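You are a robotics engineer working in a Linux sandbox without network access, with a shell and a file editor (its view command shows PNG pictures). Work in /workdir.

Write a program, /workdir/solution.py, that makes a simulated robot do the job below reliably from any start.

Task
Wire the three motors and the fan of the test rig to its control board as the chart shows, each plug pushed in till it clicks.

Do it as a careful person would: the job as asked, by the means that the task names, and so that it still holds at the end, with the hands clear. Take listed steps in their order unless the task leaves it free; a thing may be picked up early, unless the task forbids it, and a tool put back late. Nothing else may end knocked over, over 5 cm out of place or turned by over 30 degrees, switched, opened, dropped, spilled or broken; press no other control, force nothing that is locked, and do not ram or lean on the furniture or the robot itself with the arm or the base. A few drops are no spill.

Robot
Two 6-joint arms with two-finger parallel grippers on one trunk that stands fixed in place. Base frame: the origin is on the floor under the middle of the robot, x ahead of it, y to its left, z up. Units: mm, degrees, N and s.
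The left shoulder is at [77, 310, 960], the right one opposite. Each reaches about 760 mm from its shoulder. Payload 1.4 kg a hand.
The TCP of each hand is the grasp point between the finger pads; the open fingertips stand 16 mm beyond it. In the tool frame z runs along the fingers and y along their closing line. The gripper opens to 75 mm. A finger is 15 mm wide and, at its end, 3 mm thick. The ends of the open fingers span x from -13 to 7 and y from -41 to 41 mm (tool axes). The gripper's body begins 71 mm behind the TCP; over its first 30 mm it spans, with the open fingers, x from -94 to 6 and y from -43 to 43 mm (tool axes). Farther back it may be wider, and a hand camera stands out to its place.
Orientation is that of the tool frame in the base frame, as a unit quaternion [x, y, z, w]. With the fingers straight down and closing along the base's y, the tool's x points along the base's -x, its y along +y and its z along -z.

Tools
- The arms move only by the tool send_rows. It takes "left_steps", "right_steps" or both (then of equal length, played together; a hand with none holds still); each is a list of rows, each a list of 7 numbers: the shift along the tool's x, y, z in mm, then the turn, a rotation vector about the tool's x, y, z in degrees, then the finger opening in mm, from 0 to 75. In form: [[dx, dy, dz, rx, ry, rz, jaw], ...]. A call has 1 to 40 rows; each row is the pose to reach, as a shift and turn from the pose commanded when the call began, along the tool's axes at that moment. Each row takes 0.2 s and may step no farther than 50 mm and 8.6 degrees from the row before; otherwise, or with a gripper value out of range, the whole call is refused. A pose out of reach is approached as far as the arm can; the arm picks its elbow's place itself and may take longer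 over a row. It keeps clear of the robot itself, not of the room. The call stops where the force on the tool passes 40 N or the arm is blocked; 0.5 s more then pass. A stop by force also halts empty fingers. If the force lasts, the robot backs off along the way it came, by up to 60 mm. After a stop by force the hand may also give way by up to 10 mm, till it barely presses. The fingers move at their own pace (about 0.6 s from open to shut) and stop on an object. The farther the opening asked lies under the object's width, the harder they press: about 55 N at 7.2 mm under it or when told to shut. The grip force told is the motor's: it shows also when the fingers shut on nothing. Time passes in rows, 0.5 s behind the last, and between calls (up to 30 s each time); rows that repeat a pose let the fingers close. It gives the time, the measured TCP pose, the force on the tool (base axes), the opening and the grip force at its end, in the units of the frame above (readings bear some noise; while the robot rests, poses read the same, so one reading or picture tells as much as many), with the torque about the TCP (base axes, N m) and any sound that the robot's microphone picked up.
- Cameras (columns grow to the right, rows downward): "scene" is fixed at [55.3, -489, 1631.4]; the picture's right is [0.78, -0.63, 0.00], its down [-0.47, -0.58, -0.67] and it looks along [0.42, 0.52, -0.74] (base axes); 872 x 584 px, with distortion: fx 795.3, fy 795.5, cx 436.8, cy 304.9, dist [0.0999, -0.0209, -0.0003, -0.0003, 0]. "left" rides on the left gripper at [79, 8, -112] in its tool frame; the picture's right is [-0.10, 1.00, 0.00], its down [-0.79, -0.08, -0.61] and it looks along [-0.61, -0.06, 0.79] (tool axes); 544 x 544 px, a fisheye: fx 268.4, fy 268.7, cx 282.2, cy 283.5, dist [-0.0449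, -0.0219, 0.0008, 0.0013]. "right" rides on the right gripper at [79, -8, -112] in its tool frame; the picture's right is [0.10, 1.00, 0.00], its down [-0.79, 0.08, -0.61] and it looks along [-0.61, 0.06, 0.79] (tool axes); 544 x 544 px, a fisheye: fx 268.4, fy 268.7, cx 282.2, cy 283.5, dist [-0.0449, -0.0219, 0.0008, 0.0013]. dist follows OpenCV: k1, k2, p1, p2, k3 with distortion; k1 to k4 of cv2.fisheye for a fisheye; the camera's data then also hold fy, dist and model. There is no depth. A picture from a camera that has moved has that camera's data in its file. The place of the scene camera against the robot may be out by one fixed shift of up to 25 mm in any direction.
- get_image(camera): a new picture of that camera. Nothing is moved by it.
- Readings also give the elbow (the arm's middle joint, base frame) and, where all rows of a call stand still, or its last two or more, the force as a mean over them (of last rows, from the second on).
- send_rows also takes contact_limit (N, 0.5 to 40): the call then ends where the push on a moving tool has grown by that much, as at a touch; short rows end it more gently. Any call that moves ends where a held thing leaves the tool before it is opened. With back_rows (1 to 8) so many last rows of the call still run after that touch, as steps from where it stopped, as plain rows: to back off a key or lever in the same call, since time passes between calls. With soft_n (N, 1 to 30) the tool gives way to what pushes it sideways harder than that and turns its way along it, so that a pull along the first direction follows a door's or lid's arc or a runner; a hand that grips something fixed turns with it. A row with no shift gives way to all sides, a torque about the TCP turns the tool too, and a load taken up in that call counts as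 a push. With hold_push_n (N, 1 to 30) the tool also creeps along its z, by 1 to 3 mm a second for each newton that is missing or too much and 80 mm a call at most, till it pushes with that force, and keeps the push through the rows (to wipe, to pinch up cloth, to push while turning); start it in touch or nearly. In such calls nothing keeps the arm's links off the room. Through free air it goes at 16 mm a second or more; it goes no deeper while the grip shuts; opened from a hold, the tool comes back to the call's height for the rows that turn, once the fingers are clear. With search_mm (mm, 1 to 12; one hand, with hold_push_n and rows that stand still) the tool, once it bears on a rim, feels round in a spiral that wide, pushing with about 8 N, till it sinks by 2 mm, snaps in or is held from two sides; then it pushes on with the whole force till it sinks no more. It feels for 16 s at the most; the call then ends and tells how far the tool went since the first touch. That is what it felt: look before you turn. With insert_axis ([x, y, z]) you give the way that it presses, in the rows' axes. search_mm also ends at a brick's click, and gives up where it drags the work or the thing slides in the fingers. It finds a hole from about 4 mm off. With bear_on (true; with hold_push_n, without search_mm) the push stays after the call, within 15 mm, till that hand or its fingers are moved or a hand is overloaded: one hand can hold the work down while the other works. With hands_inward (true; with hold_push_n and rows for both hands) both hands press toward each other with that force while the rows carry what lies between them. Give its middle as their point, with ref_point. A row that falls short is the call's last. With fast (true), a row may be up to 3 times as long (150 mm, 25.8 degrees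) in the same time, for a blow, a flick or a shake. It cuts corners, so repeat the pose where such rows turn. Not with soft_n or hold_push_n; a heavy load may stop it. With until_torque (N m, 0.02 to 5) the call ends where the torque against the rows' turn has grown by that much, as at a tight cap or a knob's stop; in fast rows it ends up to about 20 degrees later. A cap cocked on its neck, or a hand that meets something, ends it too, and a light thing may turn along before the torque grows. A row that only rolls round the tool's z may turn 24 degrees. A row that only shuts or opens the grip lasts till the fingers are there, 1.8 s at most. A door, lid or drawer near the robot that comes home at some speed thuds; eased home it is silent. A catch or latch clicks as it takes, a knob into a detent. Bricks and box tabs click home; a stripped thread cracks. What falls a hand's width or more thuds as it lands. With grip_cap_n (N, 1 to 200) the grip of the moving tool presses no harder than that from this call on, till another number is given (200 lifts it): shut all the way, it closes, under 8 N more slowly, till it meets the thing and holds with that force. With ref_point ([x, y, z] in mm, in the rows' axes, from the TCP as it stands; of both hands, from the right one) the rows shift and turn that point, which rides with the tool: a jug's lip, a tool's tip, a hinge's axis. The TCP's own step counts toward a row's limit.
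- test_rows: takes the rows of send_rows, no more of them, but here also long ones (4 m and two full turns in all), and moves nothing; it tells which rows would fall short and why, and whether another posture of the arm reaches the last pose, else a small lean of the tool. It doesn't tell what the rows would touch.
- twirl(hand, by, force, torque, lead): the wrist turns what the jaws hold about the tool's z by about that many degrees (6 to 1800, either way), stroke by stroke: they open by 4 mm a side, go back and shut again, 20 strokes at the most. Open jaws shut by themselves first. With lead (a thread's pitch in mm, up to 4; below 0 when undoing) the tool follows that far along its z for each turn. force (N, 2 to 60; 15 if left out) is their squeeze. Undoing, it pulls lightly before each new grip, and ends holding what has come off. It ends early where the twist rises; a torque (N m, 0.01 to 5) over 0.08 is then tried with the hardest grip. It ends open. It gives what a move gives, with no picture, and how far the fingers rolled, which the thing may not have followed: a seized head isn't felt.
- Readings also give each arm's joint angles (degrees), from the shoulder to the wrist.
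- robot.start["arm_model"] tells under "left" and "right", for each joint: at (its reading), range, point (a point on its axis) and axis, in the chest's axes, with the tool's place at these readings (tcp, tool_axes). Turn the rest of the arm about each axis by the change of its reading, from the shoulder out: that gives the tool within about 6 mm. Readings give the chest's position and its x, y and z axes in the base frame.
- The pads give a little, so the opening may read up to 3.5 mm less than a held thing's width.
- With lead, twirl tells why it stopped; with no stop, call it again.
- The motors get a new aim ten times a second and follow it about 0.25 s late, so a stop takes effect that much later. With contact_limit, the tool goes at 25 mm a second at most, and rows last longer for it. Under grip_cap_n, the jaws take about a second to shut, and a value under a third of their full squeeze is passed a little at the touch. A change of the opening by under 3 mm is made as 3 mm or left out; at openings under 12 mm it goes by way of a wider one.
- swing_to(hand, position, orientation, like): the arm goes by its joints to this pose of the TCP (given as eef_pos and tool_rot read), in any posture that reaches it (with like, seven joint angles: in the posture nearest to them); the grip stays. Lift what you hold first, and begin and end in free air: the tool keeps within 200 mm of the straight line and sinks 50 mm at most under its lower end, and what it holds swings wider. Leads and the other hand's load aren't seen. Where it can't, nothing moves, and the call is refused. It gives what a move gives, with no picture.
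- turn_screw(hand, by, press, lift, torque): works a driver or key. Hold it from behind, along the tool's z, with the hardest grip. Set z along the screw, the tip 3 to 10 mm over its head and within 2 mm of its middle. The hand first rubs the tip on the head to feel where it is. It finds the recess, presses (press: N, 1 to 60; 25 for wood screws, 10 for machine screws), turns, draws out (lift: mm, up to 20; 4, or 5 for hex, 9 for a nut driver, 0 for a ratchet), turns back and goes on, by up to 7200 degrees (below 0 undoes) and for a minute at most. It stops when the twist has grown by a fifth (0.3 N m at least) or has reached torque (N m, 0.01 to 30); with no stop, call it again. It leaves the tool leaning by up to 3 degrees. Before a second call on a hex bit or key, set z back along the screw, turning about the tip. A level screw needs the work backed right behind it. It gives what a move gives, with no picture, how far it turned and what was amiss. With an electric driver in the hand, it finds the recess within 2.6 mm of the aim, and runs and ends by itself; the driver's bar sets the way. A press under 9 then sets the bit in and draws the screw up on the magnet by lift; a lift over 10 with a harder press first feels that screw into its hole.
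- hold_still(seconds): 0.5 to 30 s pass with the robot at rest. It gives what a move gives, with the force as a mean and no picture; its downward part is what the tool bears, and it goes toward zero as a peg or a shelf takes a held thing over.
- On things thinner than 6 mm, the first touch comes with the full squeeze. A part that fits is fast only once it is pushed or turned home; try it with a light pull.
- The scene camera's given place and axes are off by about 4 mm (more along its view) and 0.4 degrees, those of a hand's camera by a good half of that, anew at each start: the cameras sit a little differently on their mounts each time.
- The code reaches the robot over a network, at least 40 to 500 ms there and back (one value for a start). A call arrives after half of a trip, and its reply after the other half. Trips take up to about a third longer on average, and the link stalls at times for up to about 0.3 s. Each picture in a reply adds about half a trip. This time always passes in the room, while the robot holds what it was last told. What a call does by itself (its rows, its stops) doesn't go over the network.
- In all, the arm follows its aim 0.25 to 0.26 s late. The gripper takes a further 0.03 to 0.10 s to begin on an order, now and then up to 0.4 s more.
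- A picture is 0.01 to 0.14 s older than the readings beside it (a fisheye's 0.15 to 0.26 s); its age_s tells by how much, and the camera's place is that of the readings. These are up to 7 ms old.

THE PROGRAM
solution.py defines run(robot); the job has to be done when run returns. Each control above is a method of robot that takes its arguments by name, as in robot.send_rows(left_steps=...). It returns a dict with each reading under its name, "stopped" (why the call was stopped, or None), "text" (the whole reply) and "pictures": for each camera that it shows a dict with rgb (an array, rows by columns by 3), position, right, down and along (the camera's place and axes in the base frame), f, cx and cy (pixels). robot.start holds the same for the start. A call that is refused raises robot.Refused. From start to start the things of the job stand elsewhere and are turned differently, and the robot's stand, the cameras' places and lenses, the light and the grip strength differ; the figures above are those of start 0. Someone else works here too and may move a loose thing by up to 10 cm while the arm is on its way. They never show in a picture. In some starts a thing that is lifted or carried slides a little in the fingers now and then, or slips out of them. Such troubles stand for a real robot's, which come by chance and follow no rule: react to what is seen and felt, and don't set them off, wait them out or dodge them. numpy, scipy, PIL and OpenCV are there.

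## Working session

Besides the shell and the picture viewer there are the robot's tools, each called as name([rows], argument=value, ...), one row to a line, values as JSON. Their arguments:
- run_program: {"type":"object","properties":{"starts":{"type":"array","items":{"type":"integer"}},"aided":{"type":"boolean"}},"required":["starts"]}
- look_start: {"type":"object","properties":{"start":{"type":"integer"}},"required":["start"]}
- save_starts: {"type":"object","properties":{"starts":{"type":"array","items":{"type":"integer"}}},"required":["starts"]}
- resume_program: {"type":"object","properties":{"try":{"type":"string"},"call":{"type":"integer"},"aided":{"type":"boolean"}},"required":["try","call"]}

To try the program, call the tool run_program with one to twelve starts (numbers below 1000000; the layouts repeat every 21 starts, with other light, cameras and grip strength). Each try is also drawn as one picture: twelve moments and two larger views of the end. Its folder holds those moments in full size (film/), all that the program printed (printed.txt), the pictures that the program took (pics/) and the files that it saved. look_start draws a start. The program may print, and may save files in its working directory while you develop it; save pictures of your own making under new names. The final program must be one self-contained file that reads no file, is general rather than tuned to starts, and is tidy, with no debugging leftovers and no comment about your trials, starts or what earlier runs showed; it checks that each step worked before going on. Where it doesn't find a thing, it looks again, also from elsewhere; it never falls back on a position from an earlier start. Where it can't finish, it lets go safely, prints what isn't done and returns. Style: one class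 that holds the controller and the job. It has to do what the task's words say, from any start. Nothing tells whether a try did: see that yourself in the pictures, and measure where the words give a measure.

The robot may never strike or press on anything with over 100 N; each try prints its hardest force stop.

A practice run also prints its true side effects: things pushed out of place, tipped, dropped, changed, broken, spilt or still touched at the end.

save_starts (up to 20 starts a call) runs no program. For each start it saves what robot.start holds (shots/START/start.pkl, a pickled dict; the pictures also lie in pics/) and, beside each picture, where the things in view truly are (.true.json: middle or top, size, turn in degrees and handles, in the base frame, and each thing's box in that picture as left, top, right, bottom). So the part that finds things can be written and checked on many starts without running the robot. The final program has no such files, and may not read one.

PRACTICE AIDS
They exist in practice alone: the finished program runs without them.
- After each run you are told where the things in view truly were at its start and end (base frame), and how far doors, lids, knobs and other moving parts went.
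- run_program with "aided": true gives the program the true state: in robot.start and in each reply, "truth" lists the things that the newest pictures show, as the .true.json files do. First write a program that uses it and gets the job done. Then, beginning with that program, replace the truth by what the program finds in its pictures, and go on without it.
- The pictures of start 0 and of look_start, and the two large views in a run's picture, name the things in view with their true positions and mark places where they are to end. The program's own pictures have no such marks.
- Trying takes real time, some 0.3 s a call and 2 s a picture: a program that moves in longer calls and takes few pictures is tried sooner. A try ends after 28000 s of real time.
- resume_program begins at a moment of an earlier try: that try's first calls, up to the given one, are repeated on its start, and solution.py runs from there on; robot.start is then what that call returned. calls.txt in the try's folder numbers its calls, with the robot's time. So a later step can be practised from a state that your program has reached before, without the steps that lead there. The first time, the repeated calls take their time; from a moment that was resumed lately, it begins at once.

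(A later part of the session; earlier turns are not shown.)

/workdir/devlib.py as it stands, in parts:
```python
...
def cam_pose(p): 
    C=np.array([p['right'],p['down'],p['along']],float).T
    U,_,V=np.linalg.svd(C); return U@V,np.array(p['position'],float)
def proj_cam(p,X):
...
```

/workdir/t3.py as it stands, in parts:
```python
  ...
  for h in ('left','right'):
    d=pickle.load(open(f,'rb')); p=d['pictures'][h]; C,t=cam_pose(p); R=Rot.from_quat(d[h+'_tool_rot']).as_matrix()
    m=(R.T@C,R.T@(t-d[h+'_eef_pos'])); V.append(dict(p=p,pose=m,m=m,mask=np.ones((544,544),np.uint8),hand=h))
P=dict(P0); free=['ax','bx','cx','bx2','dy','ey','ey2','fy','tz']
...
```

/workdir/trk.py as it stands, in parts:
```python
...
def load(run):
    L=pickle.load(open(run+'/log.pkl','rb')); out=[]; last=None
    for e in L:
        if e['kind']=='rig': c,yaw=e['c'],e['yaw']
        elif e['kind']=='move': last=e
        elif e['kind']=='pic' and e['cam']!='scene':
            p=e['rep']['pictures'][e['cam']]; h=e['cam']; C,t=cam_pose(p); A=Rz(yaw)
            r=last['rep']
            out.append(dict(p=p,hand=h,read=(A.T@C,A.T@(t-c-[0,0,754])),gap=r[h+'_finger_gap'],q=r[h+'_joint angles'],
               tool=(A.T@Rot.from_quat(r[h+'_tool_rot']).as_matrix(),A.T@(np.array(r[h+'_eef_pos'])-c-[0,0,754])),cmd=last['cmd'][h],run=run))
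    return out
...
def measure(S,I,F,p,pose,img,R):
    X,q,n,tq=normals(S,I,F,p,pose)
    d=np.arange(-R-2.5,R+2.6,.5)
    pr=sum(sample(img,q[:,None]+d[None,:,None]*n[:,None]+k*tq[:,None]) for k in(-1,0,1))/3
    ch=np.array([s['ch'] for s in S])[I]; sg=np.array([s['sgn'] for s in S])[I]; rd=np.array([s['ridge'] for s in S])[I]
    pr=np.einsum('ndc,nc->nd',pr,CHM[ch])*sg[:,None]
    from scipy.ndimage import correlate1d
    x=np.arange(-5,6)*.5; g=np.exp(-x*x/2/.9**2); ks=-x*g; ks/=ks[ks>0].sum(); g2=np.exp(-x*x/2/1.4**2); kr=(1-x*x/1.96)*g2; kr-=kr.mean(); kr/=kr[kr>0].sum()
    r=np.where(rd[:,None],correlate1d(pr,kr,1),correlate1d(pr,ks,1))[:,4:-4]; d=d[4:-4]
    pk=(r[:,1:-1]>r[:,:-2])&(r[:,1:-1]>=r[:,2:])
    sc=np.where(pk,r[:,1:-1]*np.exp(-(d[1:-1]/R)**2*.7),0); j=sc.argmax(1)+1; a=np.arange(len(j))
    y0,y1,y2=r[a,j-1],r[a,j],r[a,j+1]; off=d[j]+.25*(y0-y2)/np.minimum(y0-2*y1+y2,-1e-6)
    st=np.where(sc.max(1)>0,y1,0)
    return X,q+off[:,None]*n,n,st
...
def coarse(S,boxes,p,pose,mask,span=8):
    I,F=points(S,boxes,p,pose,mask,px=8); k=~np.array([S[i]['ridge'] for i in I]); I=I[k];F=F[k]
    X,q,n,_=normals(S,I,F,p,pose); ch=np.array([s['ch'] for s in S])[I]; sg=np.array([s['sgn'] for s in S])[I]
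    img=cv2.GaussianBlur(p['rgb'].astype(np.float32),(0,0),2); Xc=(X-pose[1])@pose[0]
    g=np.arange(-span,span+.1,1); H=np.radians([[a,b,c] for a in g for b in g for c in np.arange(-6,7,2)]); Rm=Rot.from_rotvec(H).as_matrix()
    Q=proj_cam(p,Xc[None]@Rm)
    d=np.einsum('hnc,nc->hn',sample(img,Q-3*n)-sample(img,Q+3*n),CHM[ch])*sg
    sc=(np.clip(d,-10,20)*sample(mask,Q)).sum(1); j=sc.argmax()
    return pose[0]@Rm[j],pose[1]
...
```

```bash
cd /workdir; cat > core.py <<'E'
"""Wires the three motors and the fan of the test rig to its control board.

The arms' readings are several degrees off, so every step is steered by the hand cameras: an edge
model of the rig gives the hand's true pose, and an edge model of the plug gives the plug's.

Frames (mm, 4x4 matrices). Rig: origin in the middle of the plate's top, x toward the sockets,
y to the left, z up. Plug: origin in the middle of its body's front face, x along its nose.
"""
import cv2
import numpy as np
from scipy.ndimage import correlate1d
from scipy.spatial.transform import Rotation

HANDS = {"left": 1, "right": -1}

# The chart: each lead with its sockets, from left to right.
CHART = {"red": ["motor X", "board X"], "green": ["motor Y", "board Y"],
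         "blue": ["board Z", "motor Z"], "yellow": ["board FAN"]}

# The rig's dimensions.
PLATE_HEIGHT = 754.0
FACE_X, SOCKET_Z = 83.5, 20.7
SOCKET_Y = {"motor Y": 244.9, "motor X": 149.9, "board X": 63.1, "board Y": 21.0,
            "board Z": -21.0, "board FAN": -63.0, "motor Z": -149.9}
BOARD_LETTERS = [  # strokes of X, Y, Z and FAN on the board's face: y, z to y, z
    (67.8, 46.8, 58.1, 33.6), (58.5, 46.7, 68.3, 33.4), (25.5, 46.8, 21.1, 38.9), (16.6, 46.9, 21, 39),
    (21, 39, 21, 33.2), (-15.8, 45.6, -26, 45.6), (-25.1, 45.4, -16, 34.5), (-15.5, 34.6, -26.5, 34.5),
    (-47.7, 46, -47.7, 33.8), (-47, 45.2, -55.5, 45.3), (-48, 39.6, -55, 39.5), (-60.7, 46.1, -57, 33.7),
    (-62.1, 46.1, -65.9, 33.9), (-70, 46, -70.1, 34), (-78.3, 46, -78, 34), (-70.9, 45.8, -77.7, 34.1)]
NOSE = 9.0

# How much of red, green and blue shows each material against its surroundings.
TINT = {"light": np.array([1, 1, 1]) / 3, "dark": np.array([-1, -1, -1]) / 3,
        "orange": np.array([.8, 0, -.8]), "grey": np.array([-.8, 0, .8]),
        "red": np.array([1, -.5, -.5]), "green": np.array([-.5, 1, -.5]),
        "blue": np.array([-.7, 0, .7]), "yellow": np.array([.4, .4, -.8])}
HUES = {"red": (0, 13), "green": (125, 35), "blue": (217, 22), "yellow": (47, 10)}

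TILT = 35.0
FINGERS_DOWN = np.diag([-1.0, 1, -1, 1])


def frame(shift=(0, 0, 0), turn=(0, 0, 0)):
    """The pose with this origin and this rotation vector (degrees)."""
    pose = np.eye(4)
    pose[:3, :3] = Rotation.from_rotvec(turn, degrees=True).as_matrix()
    pose[:3, 3] = shift
    return pose


def turn_of(pose):
    return Rotation.from_matrix(pose[:3, :3]).as_rotvec(degrees=True)


def heading(pose):
    return np.degrees(np.arctan2(pose[1, 0], pose[0, 0]))


def inverse(pose):
    return np.linalg.inv(pose)


def apply(pose, points):
    return np.asarray(points, float) @ pose[:3, :3].T + pose[:3, 3]


def unit(vectors):
    return vectors / (np.linalg.norm(vectors, axis=-1, keepdims=True) + 1e-12)


def project(picture, points):
    """Pixels of points that are given in the axes of a fisheye camera."""
    off = np.hypot(points[..., 0], points[..., 1]) + 1e-9
    angle = np.arctan2(off, points[..., 2])
    scale = angle * np.polyval([*picture["dist"][3::-1], 1], angle ** 2) / off
    return points[..., :2] * scale[..., None] * [picture["f"], picture["fy"]] + [picture["cx"], picture["cy"]]


def sample(image, pixels):
    """The image's values at an array of pixel places; zero outside it."""
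    flat = pixels.reshape(-1, 2).astype(np.float32)
    rows = np.pad(flat, ((0, 1024 - len(flat) % 1024), (0, 0))).reshape(-1, 1024, 2)
    values = cv2.remap(image, rows, None, cv2.INTER_LINEAR).reshape(-1, *image.shape[2:])
    return values[:len(flat)].reshape(*pixels.shape[:-1], *image.shape[2:])


def edge(start, end, out, tint, face, other=None, line=False, pitch=1.5, trim=1.2):
    """Points along one edge of a model. It shows where just one of its two faces is seen.

    The tint lies on the side opposite to `out`, or, with `line`, on the edge itself.
    """
    start, end, face = (np.array(a, float) for a in (start, end, face))
    length = np.linalg.norm(end - start)
    trim = min(trim, length / 3)
    count = max(1, round((length - 2 * trim) / pitch))
    along = (end - start) / length
    steps = trim + (length - 2 * trim) * (np.arange(count) + .5) / count
    shared = dict(along=along, out=out, tint=TINT[tint], face=face, other=-face if other is None else other,
                  line=line, flat=other is None, span=min(pitch, length))
    points = {key: np.repeat(np.array([value], float), count, 0) for key, value in shared.items()}
    return {"at": start + steps[:, None] * along, **points}


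def join(models):
    return {key: np.concatenate([model[key] for model in models]) for key in models[0]}


def pick(model, chosen):
    return {key: values[chosen] for key, values in model.items()}


def ring(corners, normal, tint, **options):
    """The rim of a flat convex patch."""
    corners = np.array(corners, float)
    return join([edge(a, b, (a + b) / 2 - corners.mean(0), tint, normal, **options)
                 for a, b in zip(corners, np.roll(corners, -1, 0))])


def prism(outline, back, front, tint, **options):
    """The edges of a body with a regular or rectangular outline (y, z) that runs along x."""
    corners = np.c_[np.zeros(len(outline)), outline]
    following = np.roll(corners, -1, 0)
    faces = unit((corners + following) / 2 - corners.mean(0))
    x = np.array([1.0, 0, 0])
    edges = []
    for a, b, face, before in zip(corners, following, faces, np.roll(faces, 1, 0)):
        edges.append(edge(a + back * x, a + front * x, face + before, tint, face, before, **options))
        for end, cap in ((back, -x), (front, x)):
            edges.append(edge(a + end * x, b + end * x, face + cap, tint, face, cap, **options))
    return join(edges)


def rectangle(a, b, half_a, half_b):
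    return np.array([a, b]) + np.array([(-1, -1), (1, -1), (1, 1), (-1, 1)]) * [half_a, half_b]


def circle(a, b, radius, corners):
    angles = 2 * np.pi * (np.arange(corners) + .5) / corners
    return np.array([a, b]) + radius * np.c_[np.cos(angles), np.sin(angles)]


def corners_of(low, high):
    return np.array(np.meshgrid(*zip(low, high)), float).reshape(3, -1).T


def rig_model():
    """The edges of the plate, the labels, the motors' socket blocks and the control board."""
    up, front = np.array([0, 0, 1.0]), np.array([-1.0, 0, 0])

    def on_face(outline):
        return np.c_[np.full(len(outline), FACE_X), outline]

    def label(y, half):
        return ring(np.c_[rectangle(70.4, y, 6.6, half), np.zeros(4)], up, "light")

    board = prism(rectangle(0, 25.2, 88.9, 24.8), FACE_X, FACE_X + 60, "dark")
    parts = [pick(board, (board["at"][:, 0] == FACE_X) & (board["at"][:, 2] < 49) | (board["at"][:, 2] < .5)),
             label(-248.4, 13.8), edge((-142, -328, 0), (-142, 329, 0), front, "grey", up, pitch=6)]
    for y in (329, -328):
        side = np.array([0, np.sign(y), 0])
        parts.append(edge((-142, y, 0), (140, y, 0), side, "grey", up, side, pitch=6))
    for name, y in SOCKET_Y.items():
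        if name.startswith("motor"):
            block = prism(rectangle(y, 22.65, 18.45, 22.65), FACE_X, FACE_X + 13.1, "orange")
            parts += [pick(block, (block["at"][:, 0] == FACE_X) | (block["at"][:, 2] > 45)), label(y, 25.2),
                      ring(on_face(rectangle(y, SOCKET_Z, 7.3, 4.4)), front, "grey")]
        else:
            outline = circle(y, SOCKET_Z, 3.7, 8) if name == "board FAN" else rectangle(y, SOCKET_Z, 6.9, 3.9)
            parts.append(ring(on_face(outline), front, "light", line=True))
    for y0, z0, y1, z1 in BOARD_LETTERS:
        parts.append(edge((FACE_X, y0, z0), (FACE_X, y1, z1), (0, z1 - z0, y0 - y1), "light", front, line=True))
    return join(parts)


def rig_blocks():
    """The boxes (low corner, high corner) that hide parts of the rig behind them."""
    motors = [y for name, y in SOCKET_Y.items() if name.startswith("motor")]
    return [((FACE_X, -88.5, .6), (FACE_X + 60, 88.5, 50))] + \
        [((FACE_X, y - 18, .2), (FACE_X + 13, y + 18, 45)) for y in motors] + \
        [((FACE_X + 15, y - 21, 0), (FACE_X + 57, y + 21, 43)) for y in motors]


def plug_model(colour):
    """The outline of a plug's coloured body, but for where its cable leaves it."""
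    if colour == "yellow":
        body = prism(circle(0, 0, 6.65, 24), -26.3, 0, colour, pitch=1)
    else:
        body = prism(rectangle(0, 0, 8.2, 5.3), -24, 0, colour, pitch=1)
    x, y, _ = body["at"].T
    return pick(body, (x > -23.9) | (abs(y) > 4.2))


def finger_model(gap):
    """The fingers' outlines in the tool frame, as the hand's camera sees them."""
    inner = [((5, 0, 15.1), (-6, 0, 15.1)), ((-4.9, 0, 16), (-16.2, 0, 3.5)), ((-16.8, 0, 3.5), (-43.3, 0, -38))]
    outer = [((5, 2.7, 15), (6, 6.6, -12)), ((6.5, 8.3, -18), (10, 16.7, -48))]
    return join([edge(*((np.array(ends) + (0, gap / 2, 0)) * (1, side, 1)), (0, side * way, 0), "dark", (1, 0, 0))
                 for side in (1, -1) for way, edges in ((-1, inner), (1, outer)) for ends in edges])


def hand_solids(gap):
    """Convex parts that enclose the fingers and the gripper's body, in the tool frame."""
    finger = np.array([(6, 0, 16), (-6, 0, 16), (6, 3, 16), (-6, 3, 16), (-18, 0, 3), (-60, 0, -62),
                       (13, 0, -66), (11, 18, -50), (13, 20, -68), (-60, 20, -66)]) + (0, gap / 2, 0)
    return [finger, finger * (1, -1, 1), corners_of((-90, -45, -85), (10, 45, -66)),
            corners_of((-75, -30, -200), (-15, 30, -85))]


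def free_mask(picture, solids, margin):
    """One where the picture shows the scene past these convex solids (camera axes), else zero."""
    mask = np.zeros(picture["rgb"].shape[:2], np.uint8)
    cv2.circle(mask, (round(picture["cx"]), round(picture["cy"])), round(1.02 * picture["f"]), 1, -1)
    for solid in solids:
        if (solid[:, 2] > 0).all():
            cv2.fillConvexPoly(mask, cv2.convexHull(project(picture, solid).round().astype(np.int32)), 0)
    return cv2.erode(mask, np.ones((2 * margin + 1,) * 2, np.uint8)).astype(np.float32)


def in_sight(model, picture, pose, mask, blocks=()):
    """The model's points that the camera sees, with their pixels, edge directions and weights."""
    sight = inverse(pose)[:3, 3] - model["at"]
    facing, other = ((unit(sight) * model[key]).sum(1) for key in ("face", "other"))
    points = apply(pose, model["at"])
    seen = (facing * other < 0) & ((facing > .15) | (model["flat"] == 0)) & (points[:, 2] > 20)
    seen &= sample(mask, project(picture, points)) > .99
    for low, high in blocks:
        reach = (np.array([low, high])[:, None] - model["at"]) / (sight + 1e-9)
        enter, leave = reach.min(0).max(1), reach.max(0).min(1)
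        seen &= (leave < enter + .002) | (leave < .002)
    part = pick(model, seen)
    pixel, ahead, beside = (project(picture, apply(pose, part["at"] + .1 * unit(step)))
                            for step in (np.zeros(3), part["along"], part["out"]))
    tangent = unit(ahead - pixel)
    normal = tangent[:, ::-1] * (-1, 1)
    normal *= np.sign(((beside - pixel) * normal).sum(1))[:, None]
    weight = np.minimum(1, np.linalg.norm(ahead - pixel, axis=1) * 10 * part["span"] / 3)
    return dict(part, pixel=pixel, tangent=tangent, normal=normal, weight=weight)


def trace(image, part, radius):
    """Seeks each point's edge across its line. Gives the pixels found and how clear they are (0 to 1)."""
    offsets = np.arange(-radius - 2.5, radius + 2.6, .5)
    across = part["pixel"][:, None] + offsets[:, None] * part["normal"][:, None]
    colours = sum(sample(image, across + k * part["tangent"][:, None]) for k in (-1, 0, 1)) / 3
    profile = np.einsum("ndc,nc->nd", colours, part["tint"])
    x = np.arange(-5, 6) / 2
    step, ridge = -x * np.exp(-x * x / 1.62), (1 - x * x / 1.96) * np.exp(-x * x / 3.92)
    answers = [correlate1d(profile, k / k[k > 0].sum(), 1) for k in (step, ridge - ridge.mean())]
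    answer, offsets = np.where(part["line"][:, None] > 0, answers[1], answers[0])[:, 4:-4], offsets[5:-5]
    before, middle, after = answer[:, :-2], answer[:, 1:-1], answer[:, 2:]
    peaks = np.where((middle > before) & (middle >= after), middle * np.exp(-.7 * (offsets / radius) ** 2), 0)
    best = np.arange(len(peaks)), peaks.argmax(1)
    bend = np.minimum(before[best] - 2 * middle[best] + after[best], -1e-6)
    found = peaks[best] > 0
    offset = np.where(found, offsets[best[1]] + .25 * (before[best] - after[best]) / bend, 0)
    return part["pixel"] + offset[:, None] * part["normal"], found * np.clip((middle[best] - 2) / 10, 0, 1)


def fit(picture, model, place, spread, radii, mask, blocks=()):
    """Fits a model to a picture. `place` gives the model's pose in the camera's axes for six numbers,
    which are expected to lie within `spread` of zero.

    Gives these numbers, the share of the edges in sight that match, and the numbers' covariance.
    """
    image = picture["rgb"].astype(np.float32)
    prior = np.diag(1 / np.array(spread, float) ** 2)
    state, share, information = np.zeros(6), 0.0, prior
    for radius in radii:
        part = in_sight(model, picture, place(state), mask, blocks)
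        if part["weight"].sum() < 6:
            return state, 0.0, np.linalg.inv(prior)
        found, clear = trace(image, part, radius)
        scale = max(radius / 5, .45)

        def misses(x):
            return ((found - project(picture, apply(place(x), part["at"]))) * part["normal"]).sum(1)

        miss = misses(state)
        slope = np.stack([(miss - misses(state + step)) * 1e3 for step in np.eye(6) * 1e-3], 1)
        for _ in range(3):
            weight = clear * part["weight"] / (1 + (miss / scale) ** 2) / (2 * scale) ** 2
            information = slope.T @ (slope * weight[:, None]) + prior
            state = state + np.linalg.solve(information, slope.T @ (weight * miss) - prior @ state)
            miss = misses(state)
        share = np.average((clear > .1) & (abs(miss) < 1), weights=part["weight"])
    return state, share, np.linalg.inv(information)


def scores(picture, part, poses, mask, blur):
    """How well the edges in `part` would suit the picture at each of these poses."""
    image = cv2.GaussianBlur(picture["rgb"].astype(np.float32), (0, 0), blur)
    pixels = project(picture, part["at"] @ poses[:, :3, :3].transpose(0, 2, 1) + poses[:, None, :3, 3])
    step = 1.5 * blur * part["normal"]
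    contrast = np.einsum("hnc,nc->hn", sample(image, pixels - step) - sample(image, pixels + step), part["tint"])
    return (np.clip(contrast, -10, 20) * sample(mask, pixels)) @ (part["weight"] * (part["line"] == 0))
E
cat > job.py <<'E'


class Wiring:
    """The controller of both arms and the job that they do."""

    def __init__(self, robot):
        self.robot = robot
        self.reply = robot.start
        self.model = rig_model()
        self.rig = frame((420, 0, PLATE_HEIGHT))
        self.aim = {hand: self.reading(hand) for hand in HANDS}
        self.jaw = {hand: self.gap(hand) for hand in HANDS}
        self.mount = {hand: inverse(self.aim[hand]) @ self.camera(robot.start["pictures"][hand]) for hand in HANDS}
        self.offset = {hand: np.zeros(3) for hand in HANDS}
        self.twist = {hand: np.eye(4) for hand in HANDS}
        self.sightings = {hand: [] for hand in HANDS}
        self.held = None
        self.plugged = []

    # Readings and moves

    def reading(self, hand):
        """The hand's pose in the base frame, as its motors tell it."""
        turn = Rotation.from_quat(self.reply[hand + "_tool_rot"]).as_rotvec(degrees=True)
        return frame(self.reply[hand + "_eef_pos"], turn)

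    def gap(self, hand):
        return self.reply[hand + "_finger_gap"]

    def pose(self, hand):
        """The hand's true pose in the rig's frame: its reading, put right by the last look."""
        return frame(self.offset[hand]) @ inverse(self.rig) @ self.reading(hand) @ self.twist[hand]

    def as_read(self, hand, pose):
        """What the motors would tell at this true pose in the rig's frame."""
        return self.rig @ frame(-self.offset[hand]) @ pose @ inverse(self.twist[hand])

    def rows(self, hand, goal, pace, rest):
        way = inverse(self.aim[hand]) @ goal
        change = np.r_[way[:3, 3], turn_of(way)]
        count = int(np.ceil(max(np.linalg.norm(change[:3]) / pace, np.linalg.norm(change[3:]) / 6, 1e-6)))
        count = min(count, 40 - rest)
        return [[*map(float, change * min(1, (k + 1) / count)), float(self.jaw[hand])] for k in range(count + rest)]

    def send(self, hand, goal, pace=30, rest=1, **options):
        """Commands a pose in the base frame."""
        self.reply = self.robot.send_rows(**{hand + "_steps": self.rows(hand, goal, pace, rest)}, **options)
        self.aim[hand] = self.reading(hand) if self.reply["stopped"] else goal
        return not self.reply["stopped"]

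    def move(self, hand, goal, **options):
        """Commands a true pose in the rig's frame."""
        return self.send(hand, self.as_read(hand, goal), **options)

    def nudge(self, hand, goal, **options):
        """Like move, but it also makes up for how far the hand rests from its command."""
        wanted, now = self.as_read(hand, goal), self.reading(hand)
        aim = wanted @ inverse(now) @ self.aim[hand]
        aim[:3, 3] = self.aim[hand][:3, 3] + wanted[:3, 3] - now[:3, 3]
        return self.send(hand, aim, **options)

    # Seeing

    @staticmethod
    def camera(picture):
        axes = np.array([picture["right"], picture["down"], picture["along"]], float).T
        return frame(picture["position"], Rotation.from_matrix(axes).as_rotvec(degrees=True))

    def picture(self, hand):
        return self.robot.get_image(camera=hand)["pictures"][hand]

    def calibrate(self, hand, picture):
        """Finds by the fingers' outlines where the camera sits on the hand."""
        mount = self.mount[hand]
        state, share, _ = fit(picture, finger_model(self.gap(hand)), lambda x: inverse(mount @ frame(x[:3], x[3:])),
                              (1.5, 1.5, 2.5, .15, .15, .15), (10, 6, 4, 2, 2), free_mask(picture, [], 2))
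        if share > .5:
            self.mount[hand] = mount @ frame(state[:3], state[3:])
        return share > .5

    def masks(self, hand, picture):
        """Where the picture shows the rig, and where it may show loose plugs."""
        to_camera = inverse(self.mount[hand])
        solids = [apply(to_camera, solid) for solid in hand_solids(self.gap(hand))]
        loose = free_mask(picture, solids, 2)
        if self.held is not None:
            solids.append(apply(to_camera @ self.held, corners_of((-32, -9, -7), (NOSE, 9, 7))))
        return free_mask(picture, solids, 4), loose

    def blocks(self):
        return rig_blocks() + [((FACE_X - 30, SOCKET_Y[name] - 10, SOCKET_Z - 8),
                                (FACE_X + 1, SOCKET_Y[name] + 10, SOCKET_Z + 8)) for name in self.plugged]

    def match_rig(self, hand, picture, mask, guess, spread, radii):
        """Fits the hand's true pose from a guess. Gives the pose and the share of edges that match."""
        state, share, _ = fit(picture, self.model, lambda x: inverse(guess @ frame(x[:3], x[3:]) @ self.mount[hand]),
                              np.repeat(spread, 3), radii, mask, self.blocks())
        return guess @ frame(state[:3], state[3:]), share

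    def turned_to_rig(self, hand, picture, mask, guess):
        """The guess, with the camera turned so that the rig's edges suit the picture best."""
        seen = inverse(guess @ self.mount[hand])
        part = pick(in_sight(self.model, picture, seen, mask, self.blocks()), slice(None, None, 3))
        turns = np.mgrid[-9:10, -9:10, -6:7:2].reshape(3, -1).T
        poses = np.tile(np.eye(4), (len(turns), 1, 1))
        poses[:, :3, :3] = Rotation.from_rotvec(turns, degrees=True).as_matrix()
        poses = poses @ seen
        return inverse(self.mount[hand] @ poses[scores(picture, part, poses, mask, 2).argmax()])

    def shifted_to_rig(self, hand, picture, mask):
        """Guesses of the hand's pose for the likeliest places of the rig on the table."""
        guesses = []
        shifts = np.mgrid[-200:201:10, -400:401:10, 0:1].reshape(3, -1).T
        for yaw in range(-24, 25, 6):
            rig = frame((420, self.reading(hand)[1, 3] / 2, PLATE_HEIGHT), (0, 0, yaw))
            seen = inverse(self.reading(hand) @ self.mount[hand]) @ rig
            part = pick(in_sight(self.model, picture, seen, np.ones_like(mask)), slice(None, None, 4))
            poses = np.tile(seen, (len(shifts), 1, 1))
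            poses[:, :3, 3] += shifts @ seen[:3, :3].T
            score = scores(picture, part, poses, mask, 4)
            guesses.append((score.max(), inverse(self.mount[hand] @ poses[score.argmax()])))
        return [guess for _, guess in sorted(guesses, key=lambda pair: -pair[0])[:3]]

    def look(self, hand, picture=None):
        """Takes a picture and finds the hand's true pose in it. Gives the view, or None."""
        picture = picture or self.picture(hand)
        mask, loose = self.masks(hand, picture)
        guess, known = self.pose(hand), any(self.sightings.values())
        pose, share = guess, 0
        if self.sightings[hand]:
            pose, share = self.match_rig(hand, picture, mask, guess, (4, 2), (8, 5, 3, 2, 2))
        for wide in ([False] if known else []) + [True]:
            if share < .7:
                for start in self.shifted_to_rig(hand, picture, mask) if wide else [guess]:
                    start = self.turned_to_rig(hand, picture, mask, start)
                    trial = self.match_rig(hand, picture, mask, start, (25, 6), (12, 12, 8, 8, 5, 3, 2, 2))
                    pose, share = max((pose, share), trial, key=lambda pair: pair[1])
        self.share = share
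        if share < .55:
            return None
        self.note_sighting(hand, pose)
        return dict(picture=picture, mask=loose, seen=inverse(pose @ self.mount[hand]))

    def note_sighting(self, hand, pose):
        """Renews the rig's place in the base frame and what the hand's readings are off by."""
        reading = self.reading(hand)
        if self.sightings[hand] and np.linalg.norm((pose - self.pose(hand))[:3, 3]) > 25:
            self.sightings = {name: [] for name in HANDS}
        self.sightings[hand].append((reading, pose))
        pairs = [pair for pairs in self.sightings.values() for pair in pairs]
        read, true = (np.array([complex(*pair[k][:2, 3]) for pair in pairs]) for k in (0, 1))
        by_axes = np.mean([np.exp(1j * np.radians(heading(a @ inverse(b)))) for a, b in pairs])
        turn = np.mean((read - read.mean()) * (true - true.mean()).conj()) + 20 ** 2 * by_axes
        middle = read.mean() - true.mean() * turn / abs(turn)
        self.rig = frame((middle.real, middle.imag, PLATE_HEIGHT), (0, 0, np.angle(turn, deg=True)))
        for name in HANDS:
            if self.sightings[name]:
                reading, pose = self.sightings[name][-1]
                reading = inverse(self.rig) @ reading
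                self.offset[name] = (pose - reading)[:3, 3]
                self.twist[name] = frame(turn=turn_of(inverse(reading) @ pose))

    def lying_plugs(self, view, colour):
        """The poses of this colour's loose plugs in a view, in the rig's frame."""
        picture, seen = view["picture"], view["seen"]
        height = 7.1 if colour == "yellow" else 6.2
        grid = np.mgrid[-230:78, -450:451, 0:1].squeeze().transpose(1, 2, 0) + (0, 0, height)
        points = apply(seen, grid)
        pixels = project(picture, points)
        shown = (sample(view["mask"], pixels) > .5) & (points[..., 2] > 0)
        top = sample(picture["rgb"].astype(np.float32), pixels)
        plate = shown & (abs(grid[..., 1]) < 320) & (grid[..., 0] > -135)
        if not plate.any():
            return []
        hue, fullness, value = cv2.split(cv2.cvtColor(top / np.median(top[plate], 0), cv2.COLOR_RGB2HSV))
        middle, width = HUES[colour]
        painted = shown & (abs((hue - middle + 180) % 360 - 180) < width) & (fullness > .42) & (value > .22)
        bodies = cv2.morphologyEx(painted.astype(np.uint8), cv2.MORPH_OPEN,
                                  cv2.getStructuringElement(cv2.MORPH_ELLIPSE, (11, 11)))
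        _, _, stats, centres = cv2.connectedComponentsWithStats(bodies)
        plugs = []
        for (column, row), area in zip(centres[1:], stats[1:, cv2.CC_STAT_AREA]):
            if area > 150:
                plug, share = self.match_lying(view, colour, grid[round(row), round(column)])
                self.shares.append(round(share, 2))
                if share > .55:
                    plugs.append(plug)
        return sorted(plugs, key=lambda plug: -plug[1, 3])

    def match_lying(self, view, colour, middle):
        """Fits a plug that lies on the plate with its body's middle near this point."""
        picture, seen, model = view["picture"], view["seen"], plug_model(colour)
        image = picture["rgb"].astype(np.float32)
        trials = []
        for yaw in range(0, 180, 30):
            start = frame(middle, (0, 0, yaw))
            state, share, _ = fit(picture, model, lambda x: seen @ start @ frame(x[:3], x[3:]) @ frame((12, 0, 0)),
                                  (4, 4, .1, .2, .2, 20), (8, 5, 3, 2), view["mask"])
            trials.append((share, start @ frame(state[:3], state[3:])))
        share, body = max(trials, key=lambda pair: pair[0])
        half = 13.15 if colour == "yellow" else 12
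        body = body @ frame((12 - half, 0, 0))
        ends = [[(way * (half + x), y, 2.5) for x in (3, 4.5, 6) for y in (-1.5, 0, 1.5)] for way in (1, -1)]
        ahead, behind = sample(image, project(picture, apply(seen @ body, ends))).mean((1, 2))
        return body @ frame(turn=(0, 0, 0 if ahead > behind else 180)) @ frame((half, 0, 0)), share
E
cat > exp.py <<'E'
def run(robot):
    w=Wiring(robot); w.shares=[]
    for h,s in HANDS.items():
        w.jaw[h]=75
        w.send(h,frame((300,s*280,960),(0,-10,0))@FINGERS_DOWN)
    for h in HANDS:
        p=w.picture(h); print('cal',w.calibrate(h,p),w.mount[h][:3,3]); v=w.look(h,p); print(h,w.share,w.rig[:3,3],heading(w.rig),w.offset[h],turn_of(w.twist[h]))
        for c in CHART: print(c,[(q[:3,3].round(1),round(heading(q),1)) for q in w.lying_plugs(v,c)],w.shares); w.shares=[]
E
cat > off1.py <<'E'
import pickle,glob,time,json,sys
exec(open('core.py').read()+open('job.py').read())
np.set_printoptions(suppress=True,linewidth=170,precision=1)
class R: pass
for s in list(range(24))+[42,63]:
    r=R(); r.start=pickle.load(open(f'shots/{s}/start.pkl','rb')); 
    T={tuple(t['centre']) for c in('scene','left','right') for t in json.load(open(f'shots/{s}/pics/000_{c}.true.json'))['things'] if 'plug' in t['name']}
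    c=np.mean([t for t in T],0)
    for h in HANDS:
        w=Wiring(r); w.shares=[]; t=time.time(); p=r.start['pictures'][h]; ok=w.calibrate(h,p); v=w.look(h,p)
        print(s,h,ok,round(w.share,2),'dy',round(c[1]-40-w.reading(h)[1,3]),w.rig[:2,3]-c[:2]+[14,40],round(heading(w.rig),1),round(time.time()-t,1),end=' ')
        if v: print([(k[0],int(q[0,3]),int(q[1,3]),int(heading(q))) for k in CHART for q in w.lying_plugs(v,k)],round(time.time()-t,1))
        else: print()
E
python3 off1.py
```

```text
0 left True 0.83 dy -491 [21.4  7. ] 1.9 1.1 [('r', 0, 23, -149), ('b', 0, -30, -151), ('b', 21, -123, 2), ('y', 0, -204, -154)] 1.3
0 right True 0.85 dy 433 [ 11.  -11.3] -3.7 1.0 [('r', 22, 126, -27), ('r', 0, 37, 153), ('b', 12, -12, 88), ('b', 12, -112, 88)] 1.3
1 left True 0.88 dy -188 [ 9.4 -3.1] 4.7 1.1 [('r', 21, 128, -1), ('r', 23, 25, -12), ('b', 21, -24, 1), ('b', 21, -123, 3), ('y', -3, -203, -165)] 1.4
1 right True 0.78 dy 462 [-9.8  0.6] 2.1 1.1 [('r', 23, 135, -4), ('r', 12, 45, 87), ('b', 11, -10, 88), ('b', 12, -111, 90), ('y', 22, -197, 0)] 1.3
2 left True 0.87 dy -133 [-13.7  -6.5] -6.5 1.1 [('r', 26, 129, -1), ('r', 25, 27, -7), ('g', 21, 288, 13), ('b', 21, -26, -4), ('b', 21, -124, 0), ('y', 22, -200, -1)] 1.4
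2 right True 0.78 dy 509 [ 38.6 -15.2] -6.9 1.2 [('r', 22, 134, -4), ('r', 9, 43, 90), ('b', 21, -26, -23), ('b', 0, -116, 152), ('y', 22, -197, 0)] 1.4
3 left True 0.89 dy -161 [-7.4 -4.8] -3.3 1.1 [('r', 26, 129, -1), ('g', 24, 283, -4), ('b', 21, -24, 0), ('b', 21, -125, -1), ('y', 22, -200, -2)] 1.3
3 right True 0.87 dy 135 [ 3.7 -5.4] -1.9 1.2 [('r', 22, 129, 0), ('r', 21, 33, 12), ('b', 22, -22, 5), ('b', 24, -124, 0), ('y', 21, -198, 2)] 1.4
4 left True 0.86 dy -122 [-0.9 -7.4] 2.2 1.1 [('r', 24, 129, -2), ('r', 21, 30, 7), ('b', 23, -24, 1), ('b', 21, -125, -3), ('y', 22, -199, 0)] 1.3
4 right True 0.87 dy 133 [-4.5  5.4] 3.0 1.1 [('r', 22, 130, 1), ('r', 22, 31, 2), ('b', 22, -123, 2), ('y', 22, -198, 2)] 1.3
5 left True 0.8 dy -521 [-13.2  -1.5] -0.4 1.2 [('r', 22, 131, 23), ('r', 23, 27, 5), ('b', 23, -27, 5), ('b', 22, -123, 25), ('y', 23, -202, 0)] 1.4
5 right True 0.85 dy 69 [-2.4 -6. ] 0.5 1.1 [('r', 22, 130, 1), ('r', 22, 31, 4), ('g', 20, 290, 26), ('b', 22, -24, 1), ('b', 22, -124, -1), ('y', 22, -199, 0)] 1.4
6 left True 0.81 dy -521 [11.5 10.8] 1.8 1.1 [('r', 0, 124, -155), ('r', 21, 33, 25), ('b', 21, -21, 24), ('b', 21, -119, 24), ('y', -2, -204, -153)] 1.4
6 right True 0.9 dy 137 [ 1.3 -4. ] -1.5 1.2 [('r', 22, 129, -2), ('r', 22, 30, 0), ('g', 22, 184, -1), ('b', 22, -124, 0), ('y', 22, -199, 1)] 1.4
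7 left True 0.91 dy -153 [-5.8 -8.8] -1.5 1.1 [('r', 22, 130, 2), ('r', 21, 29, -1), ('b', 22, -24, 0), ('b', 21, -122, 11), ('y', 22, -200, -1)] 1.4
7 right True 0.89 dy 119 [-2.4  4.4] 0.3 1.1 [('r', 22, 129, -2), ('r', 21, 33, 12), ('b', 21, -23, 4), ('b', 23, -125, -2), ('y', 21, -198, 2)] 1.4
8 left True 0.89 dy -180 [-9.3 -2.4] -1.2 1.1 [('r', 22, 130, 1), ('b', 21, -24, -1), ('b', 21, -118, 24), ('y', 22, -200, -1)] 1.4
8 right True 0.87 dy 125 [-6.3  9.2] -1.0 1.0 [('r', 12, 138, 78), ('g', 21, 189, 20), ('b', 22, -23, 0), ('b', 22, -123, 5), ('y', 22, -199, 0)] 1.3
9 left True 0.8 dy -553 [ 1.5 -2.8] 1.9 1.2 [('r', 22, 133, 25), ('r', 23, 28, 5), ('g', 22, 189, 26), ('b', 21, -20, 25), ('b', 22, -124, 4)] 1.4
9 right True 0.88 dy 65 [1.1 0.6] 0.7 1.1 [('r', 21, 129, 0), ('r', 21, 31, 4), ('g', 21, 280, -26), ('b', 24, -24, -1), ('b', 21, -124, 1), ('y', 22, -199, 0)] 1.5
10 left True 0.8 dy -575 [-11.2  -4.8] -1.8 1.2 [('r', 23, 130, 25), ('r', 24, 24, 4), ('b', 23, -27, 25), ('b', 22, -126, 26)] 1.4
10 right True 0.91 dy 99 [-14.5  11.3] 3.4 1.0 [('r', 22, 131, 5), ('g', 22, 279, -25), ('b', 22, -24, 3), ('b', 22, -124, 1)] 1.2
11 left True 0.82 dy -467 [-18.7  -3.6] -0.6 1.0 [('r', 0, 122, -149), ('r', 21, 33, 27), ('g', 12, 172, -92), ('b', 22, -21, 27), ('b', 21, -120, 25), ('y', -1, -206, -152)] 1.3
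11 right True 0.9 dy 122 [  4.4 -11.3] -1.7 1.0 [('r', 23, 129, -1), ('r', 10, 39, 83), ('g', 22, 280, -18), ('g', 23, 184, -1), ('b', 22, -24, 2), ('b', 22, -124, 0)] 1.3
12 left True 0.82 dy -544 [-3.7  3.9] 0.7 1.1 [('r', 22, 130, 4), ('r', 22, 29, 3), ('b', 21, -20, 23), ('b', 22, -124, 1), ('y', 22, -200, 0)] 1.3
12 right True 0.9 dy 152 [ 2.6 -2.3] 0.1 1.0 [('r', 21, 129, -4), ('r', 21, 29, -1), ('b', 21, -21, 10), ('b', 23, -124, 0), ('y', 21, -199, 0)] 1.3
13 left True 0.89 dy -112 [9.7 3. ] 5.6 1.2 [('r', 24, 129, -1), ('r', 21, 28, -3), ('b', 22, -21, 13), ('b', 21, -124, 1), ('y', 22, -200, 0)] 1.4
13 right True 0.73 dy 511 [-28.9  -0.9] 2.8 1.1 [('r', 22, 130, -26), ('r', 18, 42, 50), ('b', 22, -26, -24), ('b', 22, -127, -29), ('y', 22, -196, -1)] 1.4
14 left True 0.83 dy -468 [20.9 20.4] 1.3 1.1 [('r', 21, 130, 0), ('r', 21, 35, 24), ('b', 21, -19, 23), ('b', 21, -118, 25), ('y', -1, -203, -155)] 1.3
14 right True 0.89 dy 123 [-6.6  3.5] -0.5 1.1 [('r', 22, 129, -1), ('r', 21, 30, 2), ('g', 22, 283, -4), ('g', 21, 180, -25), ('b', 20, -21, 10), ('b', 22, -124, 1), ('y', 28, -201, -5)] 1.4
15 left True 0.8 dy -570 [-38.2  -1.4] -4.1 1.2 [('r', 22, 131, 23), ('r', 22, 30, 22), ('g', 22, 182, 4), ('b', 22, -22, 25), ('b', 0, -133, -152)] 1.4
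15 right True 0.88 dy 71 [-0.1 -1.8] -3.2 1.1 [('r', 22, 130, 0), ('g', 22, 283, -4), ('g', 22, 183, -2), ('b', 22, -23, 3), ('b', 22, -124, 0), ('y', 22, -198, 2)] 1.4
16 left True 0.79 dy -523 [-7.7  4.8] -0.3 1.1 [('r', 0, 123, -152), ('r', 21, 33, 24), ('b', 22, -21, 24), ('b', 21, -122, 24), ('y', 23, -199, 0)] 1.4
16 right True 0.87 dy 56 [-1.9 -7.8] -3.0 1.1 [('r', 11, 139, 97), ('r', 22, 31, 3), ('g', 20, 289, 21), ('b', 26, -24, -1), ('b', 22, -125, -2), ('y', 22, -199, -1)] 1.4
17 left True 0.8 dy -542 [-9.6 -0.2] -0.6 1.1 [('r', 22, 129, 4), ('r', 22, 31, 22), ('b', 22, -26, 2), ('b', 22, -125, 1)] 1.3
17 right True 0.89 dy 77 [-3.3  3.7] 1.9 1.2 [('r', 21, 130, 0), ('r', 21, 32, 3), ('g', 21, 281, -15), ('g', 22, 184, -1), ('b', 21, -23, 3), ('b', 21, -124, 0), ('y', 22, -199, 0)] 1.5
18 left True 0.89 dy -173 [-1.3 -1.3] -0.2 1.2 [('r', 24, 128, -3), ('r', 21, 28, -4), ('b', 21, -25, 0), ('b', 21, -124, 1), ('y', 22, -200, -1)] 1.4
18 right True 0.88 dy 116 [-1.3 -5.6] -0.5 1.2 [('r', 22, 129, 0), ('r', 22, 30, 1), ('b', 22, -24, 3), ('b', 22, -124, 1), ('y', 22, -199, 0)] 1.4
19 left True 0.81 dy -547 [-6.5  3.9] -0.6 1.4 [('r', 23, 128, 4), ('r', 23, 27, 4), ('b', 23, -28, 3), ('b', 23, -127, 2), ('y', 23, -201, 1)] 1.6
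19 right True 0.82 dy 121 [-0.7 -1.2] -1.5 1.2 [('r', 24, 25, -16), ('g', 21, 279, -25), ('b', 22, -23, 1), ('b', 21, -124, 3), ('y', 22, -200, -1)] 1.5
20 left True 0.81 dy -519 [ 4.8 -6.5] 1.8 1.2 [('r', 23, 130, 24), ('r', 23, 28, 25), ('g', 23, 282, 1), ('g', 23, 186, 25), ('b', 23, -26, 26), ('b', 22, -125, 26), ('y', 25, -207, 0)] 1.5
20 right True 0.88 dy 113 [-7.9  5.1] 3.6 1.2 [('r', 22, 30, 3), ('g', 22, 283, -5), ('b', 22, -23, 4), ('b', 22, -124, 0)] 1.5
21 left True 0.81 dy -494 [19.2  8.5] 1.8 1.2 [('r', 12, 118, -94), ('r', 21, 35, 28), ('g', 15, 174, -65), ('b', 0, -30, -152), ('b', 21, -119, 25), ('y', 0, -204, -153)] 1.5
21 right True 0.85 dy 433 [ 10.6 -13. ] -3.9 1.2 [('r', 22, 126, -26), ('r', 12, 42, 83), ('b', 12, -11, 87), ('b', 12, -112, 88)] 1.4
22 left True 0.84 dy -460 [20.2 22.7] 4.6 1.1 [('r', 0, 123, -154), ('r', 21, 34, 22), ('b', 21, -21, 21), ('b', 21, -119, 24), ('y', -2, -205, -155)] 1.4
22 right True 0.86 dy 118 [-2.7 -0.5] 1.9 1.2 [('r', 21, 33, 13), ('g', 7, 294, 118), ('g', 10, 193, 94), ('b', 21, -23, 5), ('b', 21, -124, 1)] 1.5
23 left True 0.86 dy -166 [-18.9  -9.1] -6.4 1.2 [('r', 27, 129, -3), ('b', 22, -26, -5), ('b', 22, -124, -1), ('y', 23, -200, -1)] 1.4
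23 right True 0.9 dy 156 [ 7.3 -8.2] -7.0 1.1 [('r', 22, 129, -1), ('b', 22, -124, 2), ('y', 22, -199, 0)] 1.3
42 left True 0.84 dy -491 [21.5  8.1] 1.9 1.2 [('r', 22, 130, 0), ('r', 22, 30, 1), ('b', 22, -19, 25), ('b', 22, -119, 24), ('y', 0, -205, -155)] 1.4
42 right True 0.89 dy 107 [-0.8 -6.2] -3.7 1.1 [('r', 12, 139, 84), ('b', 22, -24, 3), ('b', 26, -125, -2)] 1.3
63 left True 0.83 dy -490 [23.6  9.3] 2.1 1.1 [('r', 0, 22, -149), ('b', 0, -32, -148), ('b', 21, -119, 25), ('y', -1, -204, -154)] 1.4
63 right True 0.82 dy 430 [  9.8 -12.2] -3.8 1.1 [('r', 21, 125, -28), ('r', 10, 40, 92), ('b', 10, -14, 92), ('b', 10, -114, 93)] 1.3
```

```bash
cd /workdir; ls; cat > off2.py <<'E'
import pickle,glob,time,json,sys,os
exec(open('core.py').read()+open('job.py').read())
np.set_printoptions(suppress=True,linewidth=170,precision=2)
class R: pass
out=[]
for s in list(range(24))+[42,63]:
    r=R(); r.start=pickle.load(open(f'shots/{s}/start.pkl','rb')); 
    for h in HANDS:
        w=Wiring(r); w.shares=[]; p=r.start['pictures'][h]; ok=w.calibrate(h,p); v=w.look(h,p); v['name']=f'{s}{h[0]}'; out.append(v)
pickle.dump(out,open('startviews.pkl','wb'))
E
python3 off2.py; cat > off3.py <<'E'
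import pickle
exec(open('core.py').read()+open('job.py').read())
np.set_printoptions(suppress=True,linewidth=170,precision=2)
V=pickle.load(open('startviews.pkl','rb'))
pts={'green':[(10,285,11),(10,185,11)],'red':[(10,130,11),(10,30,11)],'blue':[(10,-25,11),(10,-125,11)],'yellow':[(10,-200,12)],'wood':[(0,360,-14),(0,-360,-14),(-60,360,-14)],'orange':[(88,150,45),(88,245,45),(83,150,10),(83,-150,10)],'nose':[(27,130,9),(27,30,9),(27,-25,9)],'relief':[(-6.5,130,8),(-6.5,30,8),(-6.5,-25,8)],'pin':[(28,-200,8)]}
D={k:[] for k in pts}
for v in V:
    im=v['picture']['rgb'].astype(np.float32); g=np.mgrid[-130:60:4,-320:320:4,0:1].reshape(3,-1).T; q=project(v['picture'],apply(v['seen'],g)); ok=sample(v['mask'],q)>.9
    ref=np.median(sample(im,q)[ok],0)
    for k,P in pts.items():
        X=apply(v['seen'],P); q=project(v['picture'],X)
        for c,m,x in zip(sample(im,q),sample(v['mask'],q),X):
            if m>.9 and np.linalg.norm(x)<550: D[k].append(np.r_[cv2.cvtColor((c/ref).astype(np.float32)[None,None],cv2.COLOR_RGB2HSV)[0,0],c/ref])
for k,a in D.items():
    a=np.array(a); a[:,0]=(a[:,0]+60)%360-60; print(k,len(a),np.percentile(a,2,0),np.median(a,0),np.percentile(a,98,0))
E
python3 off3.py
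```

```text
__pycache__
ba.py
ba0.pkl
ba1.pkl
core.py
devlib.py
exp.py
job.py
model0.py
model1.py
mont.py
off1.py
pics
runs
shots
solution.py
start0
t1.py
t2.py
t3.py
trk.py
view
green 66 [119.64   0.41   0.61   0.35   0.61   0.36] [125.58   0.45   0.81   0.44   0.81   0.48] [128.75   0.47   0.89   0.5    0.89   0.55]
red 51 [1.86 0.67 1.   1.   0.33 0.28] [3.02 0.71 1.18 1.18 0.38 0.34] [4.15 0.74 1.29 1.29 0.44 0.4 ]
blue 60 [217.55   0.56   0.74   0.31   0.45   0.74] [219.23   0.61   0.98   0.37   0.58   0.98] [221.03   0.66   1.15   0.44   0.67   1.15]
yellow 26 [42.17  0.6   1.11  1.11  0.89  0.26] [44.97  0.73  1.29  1.29  1.07  0.37] [48.16  0.78  1.52  1.52  1.25  0.54]
wood 69 [33.26  0.3   1.06  1.06  0.89  0.65] [35.53  0.35  1.25  1.25  1.08  0.82] [37.56  0.39  1.4   1.4   1.22  0.95]
orange 99 [20.16  0.69  0.57  0.57  0.3   0.13] [23.2   0.75  0.76  0.76  0.42  0.24] [25.09  0.8   1.43  1.43  0.79  0.38]
nose 73 [14.38  0.01  1.15  1.15  1.09  1.02] [28.78  0.1   1.49  1.48  1.37  1.31] [200.06   0.16   1.62   1.62   1.56   1.52]
relief 84 [-10.71   0.03   0.17   0.17   0.15   0.14] [7.72 0.19 0.29 0.29 0.24 0.25] [259.98   0.41   0.48   0.48   0.4    0.4 ]
pin 25 [31.51  0.18  0.62  0.62  0.57  0.49] [38.34  0.28  0.83  0.83  0.73  0.59] [43.4   0.45  1.07  1.07  0.95  0.69]
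```

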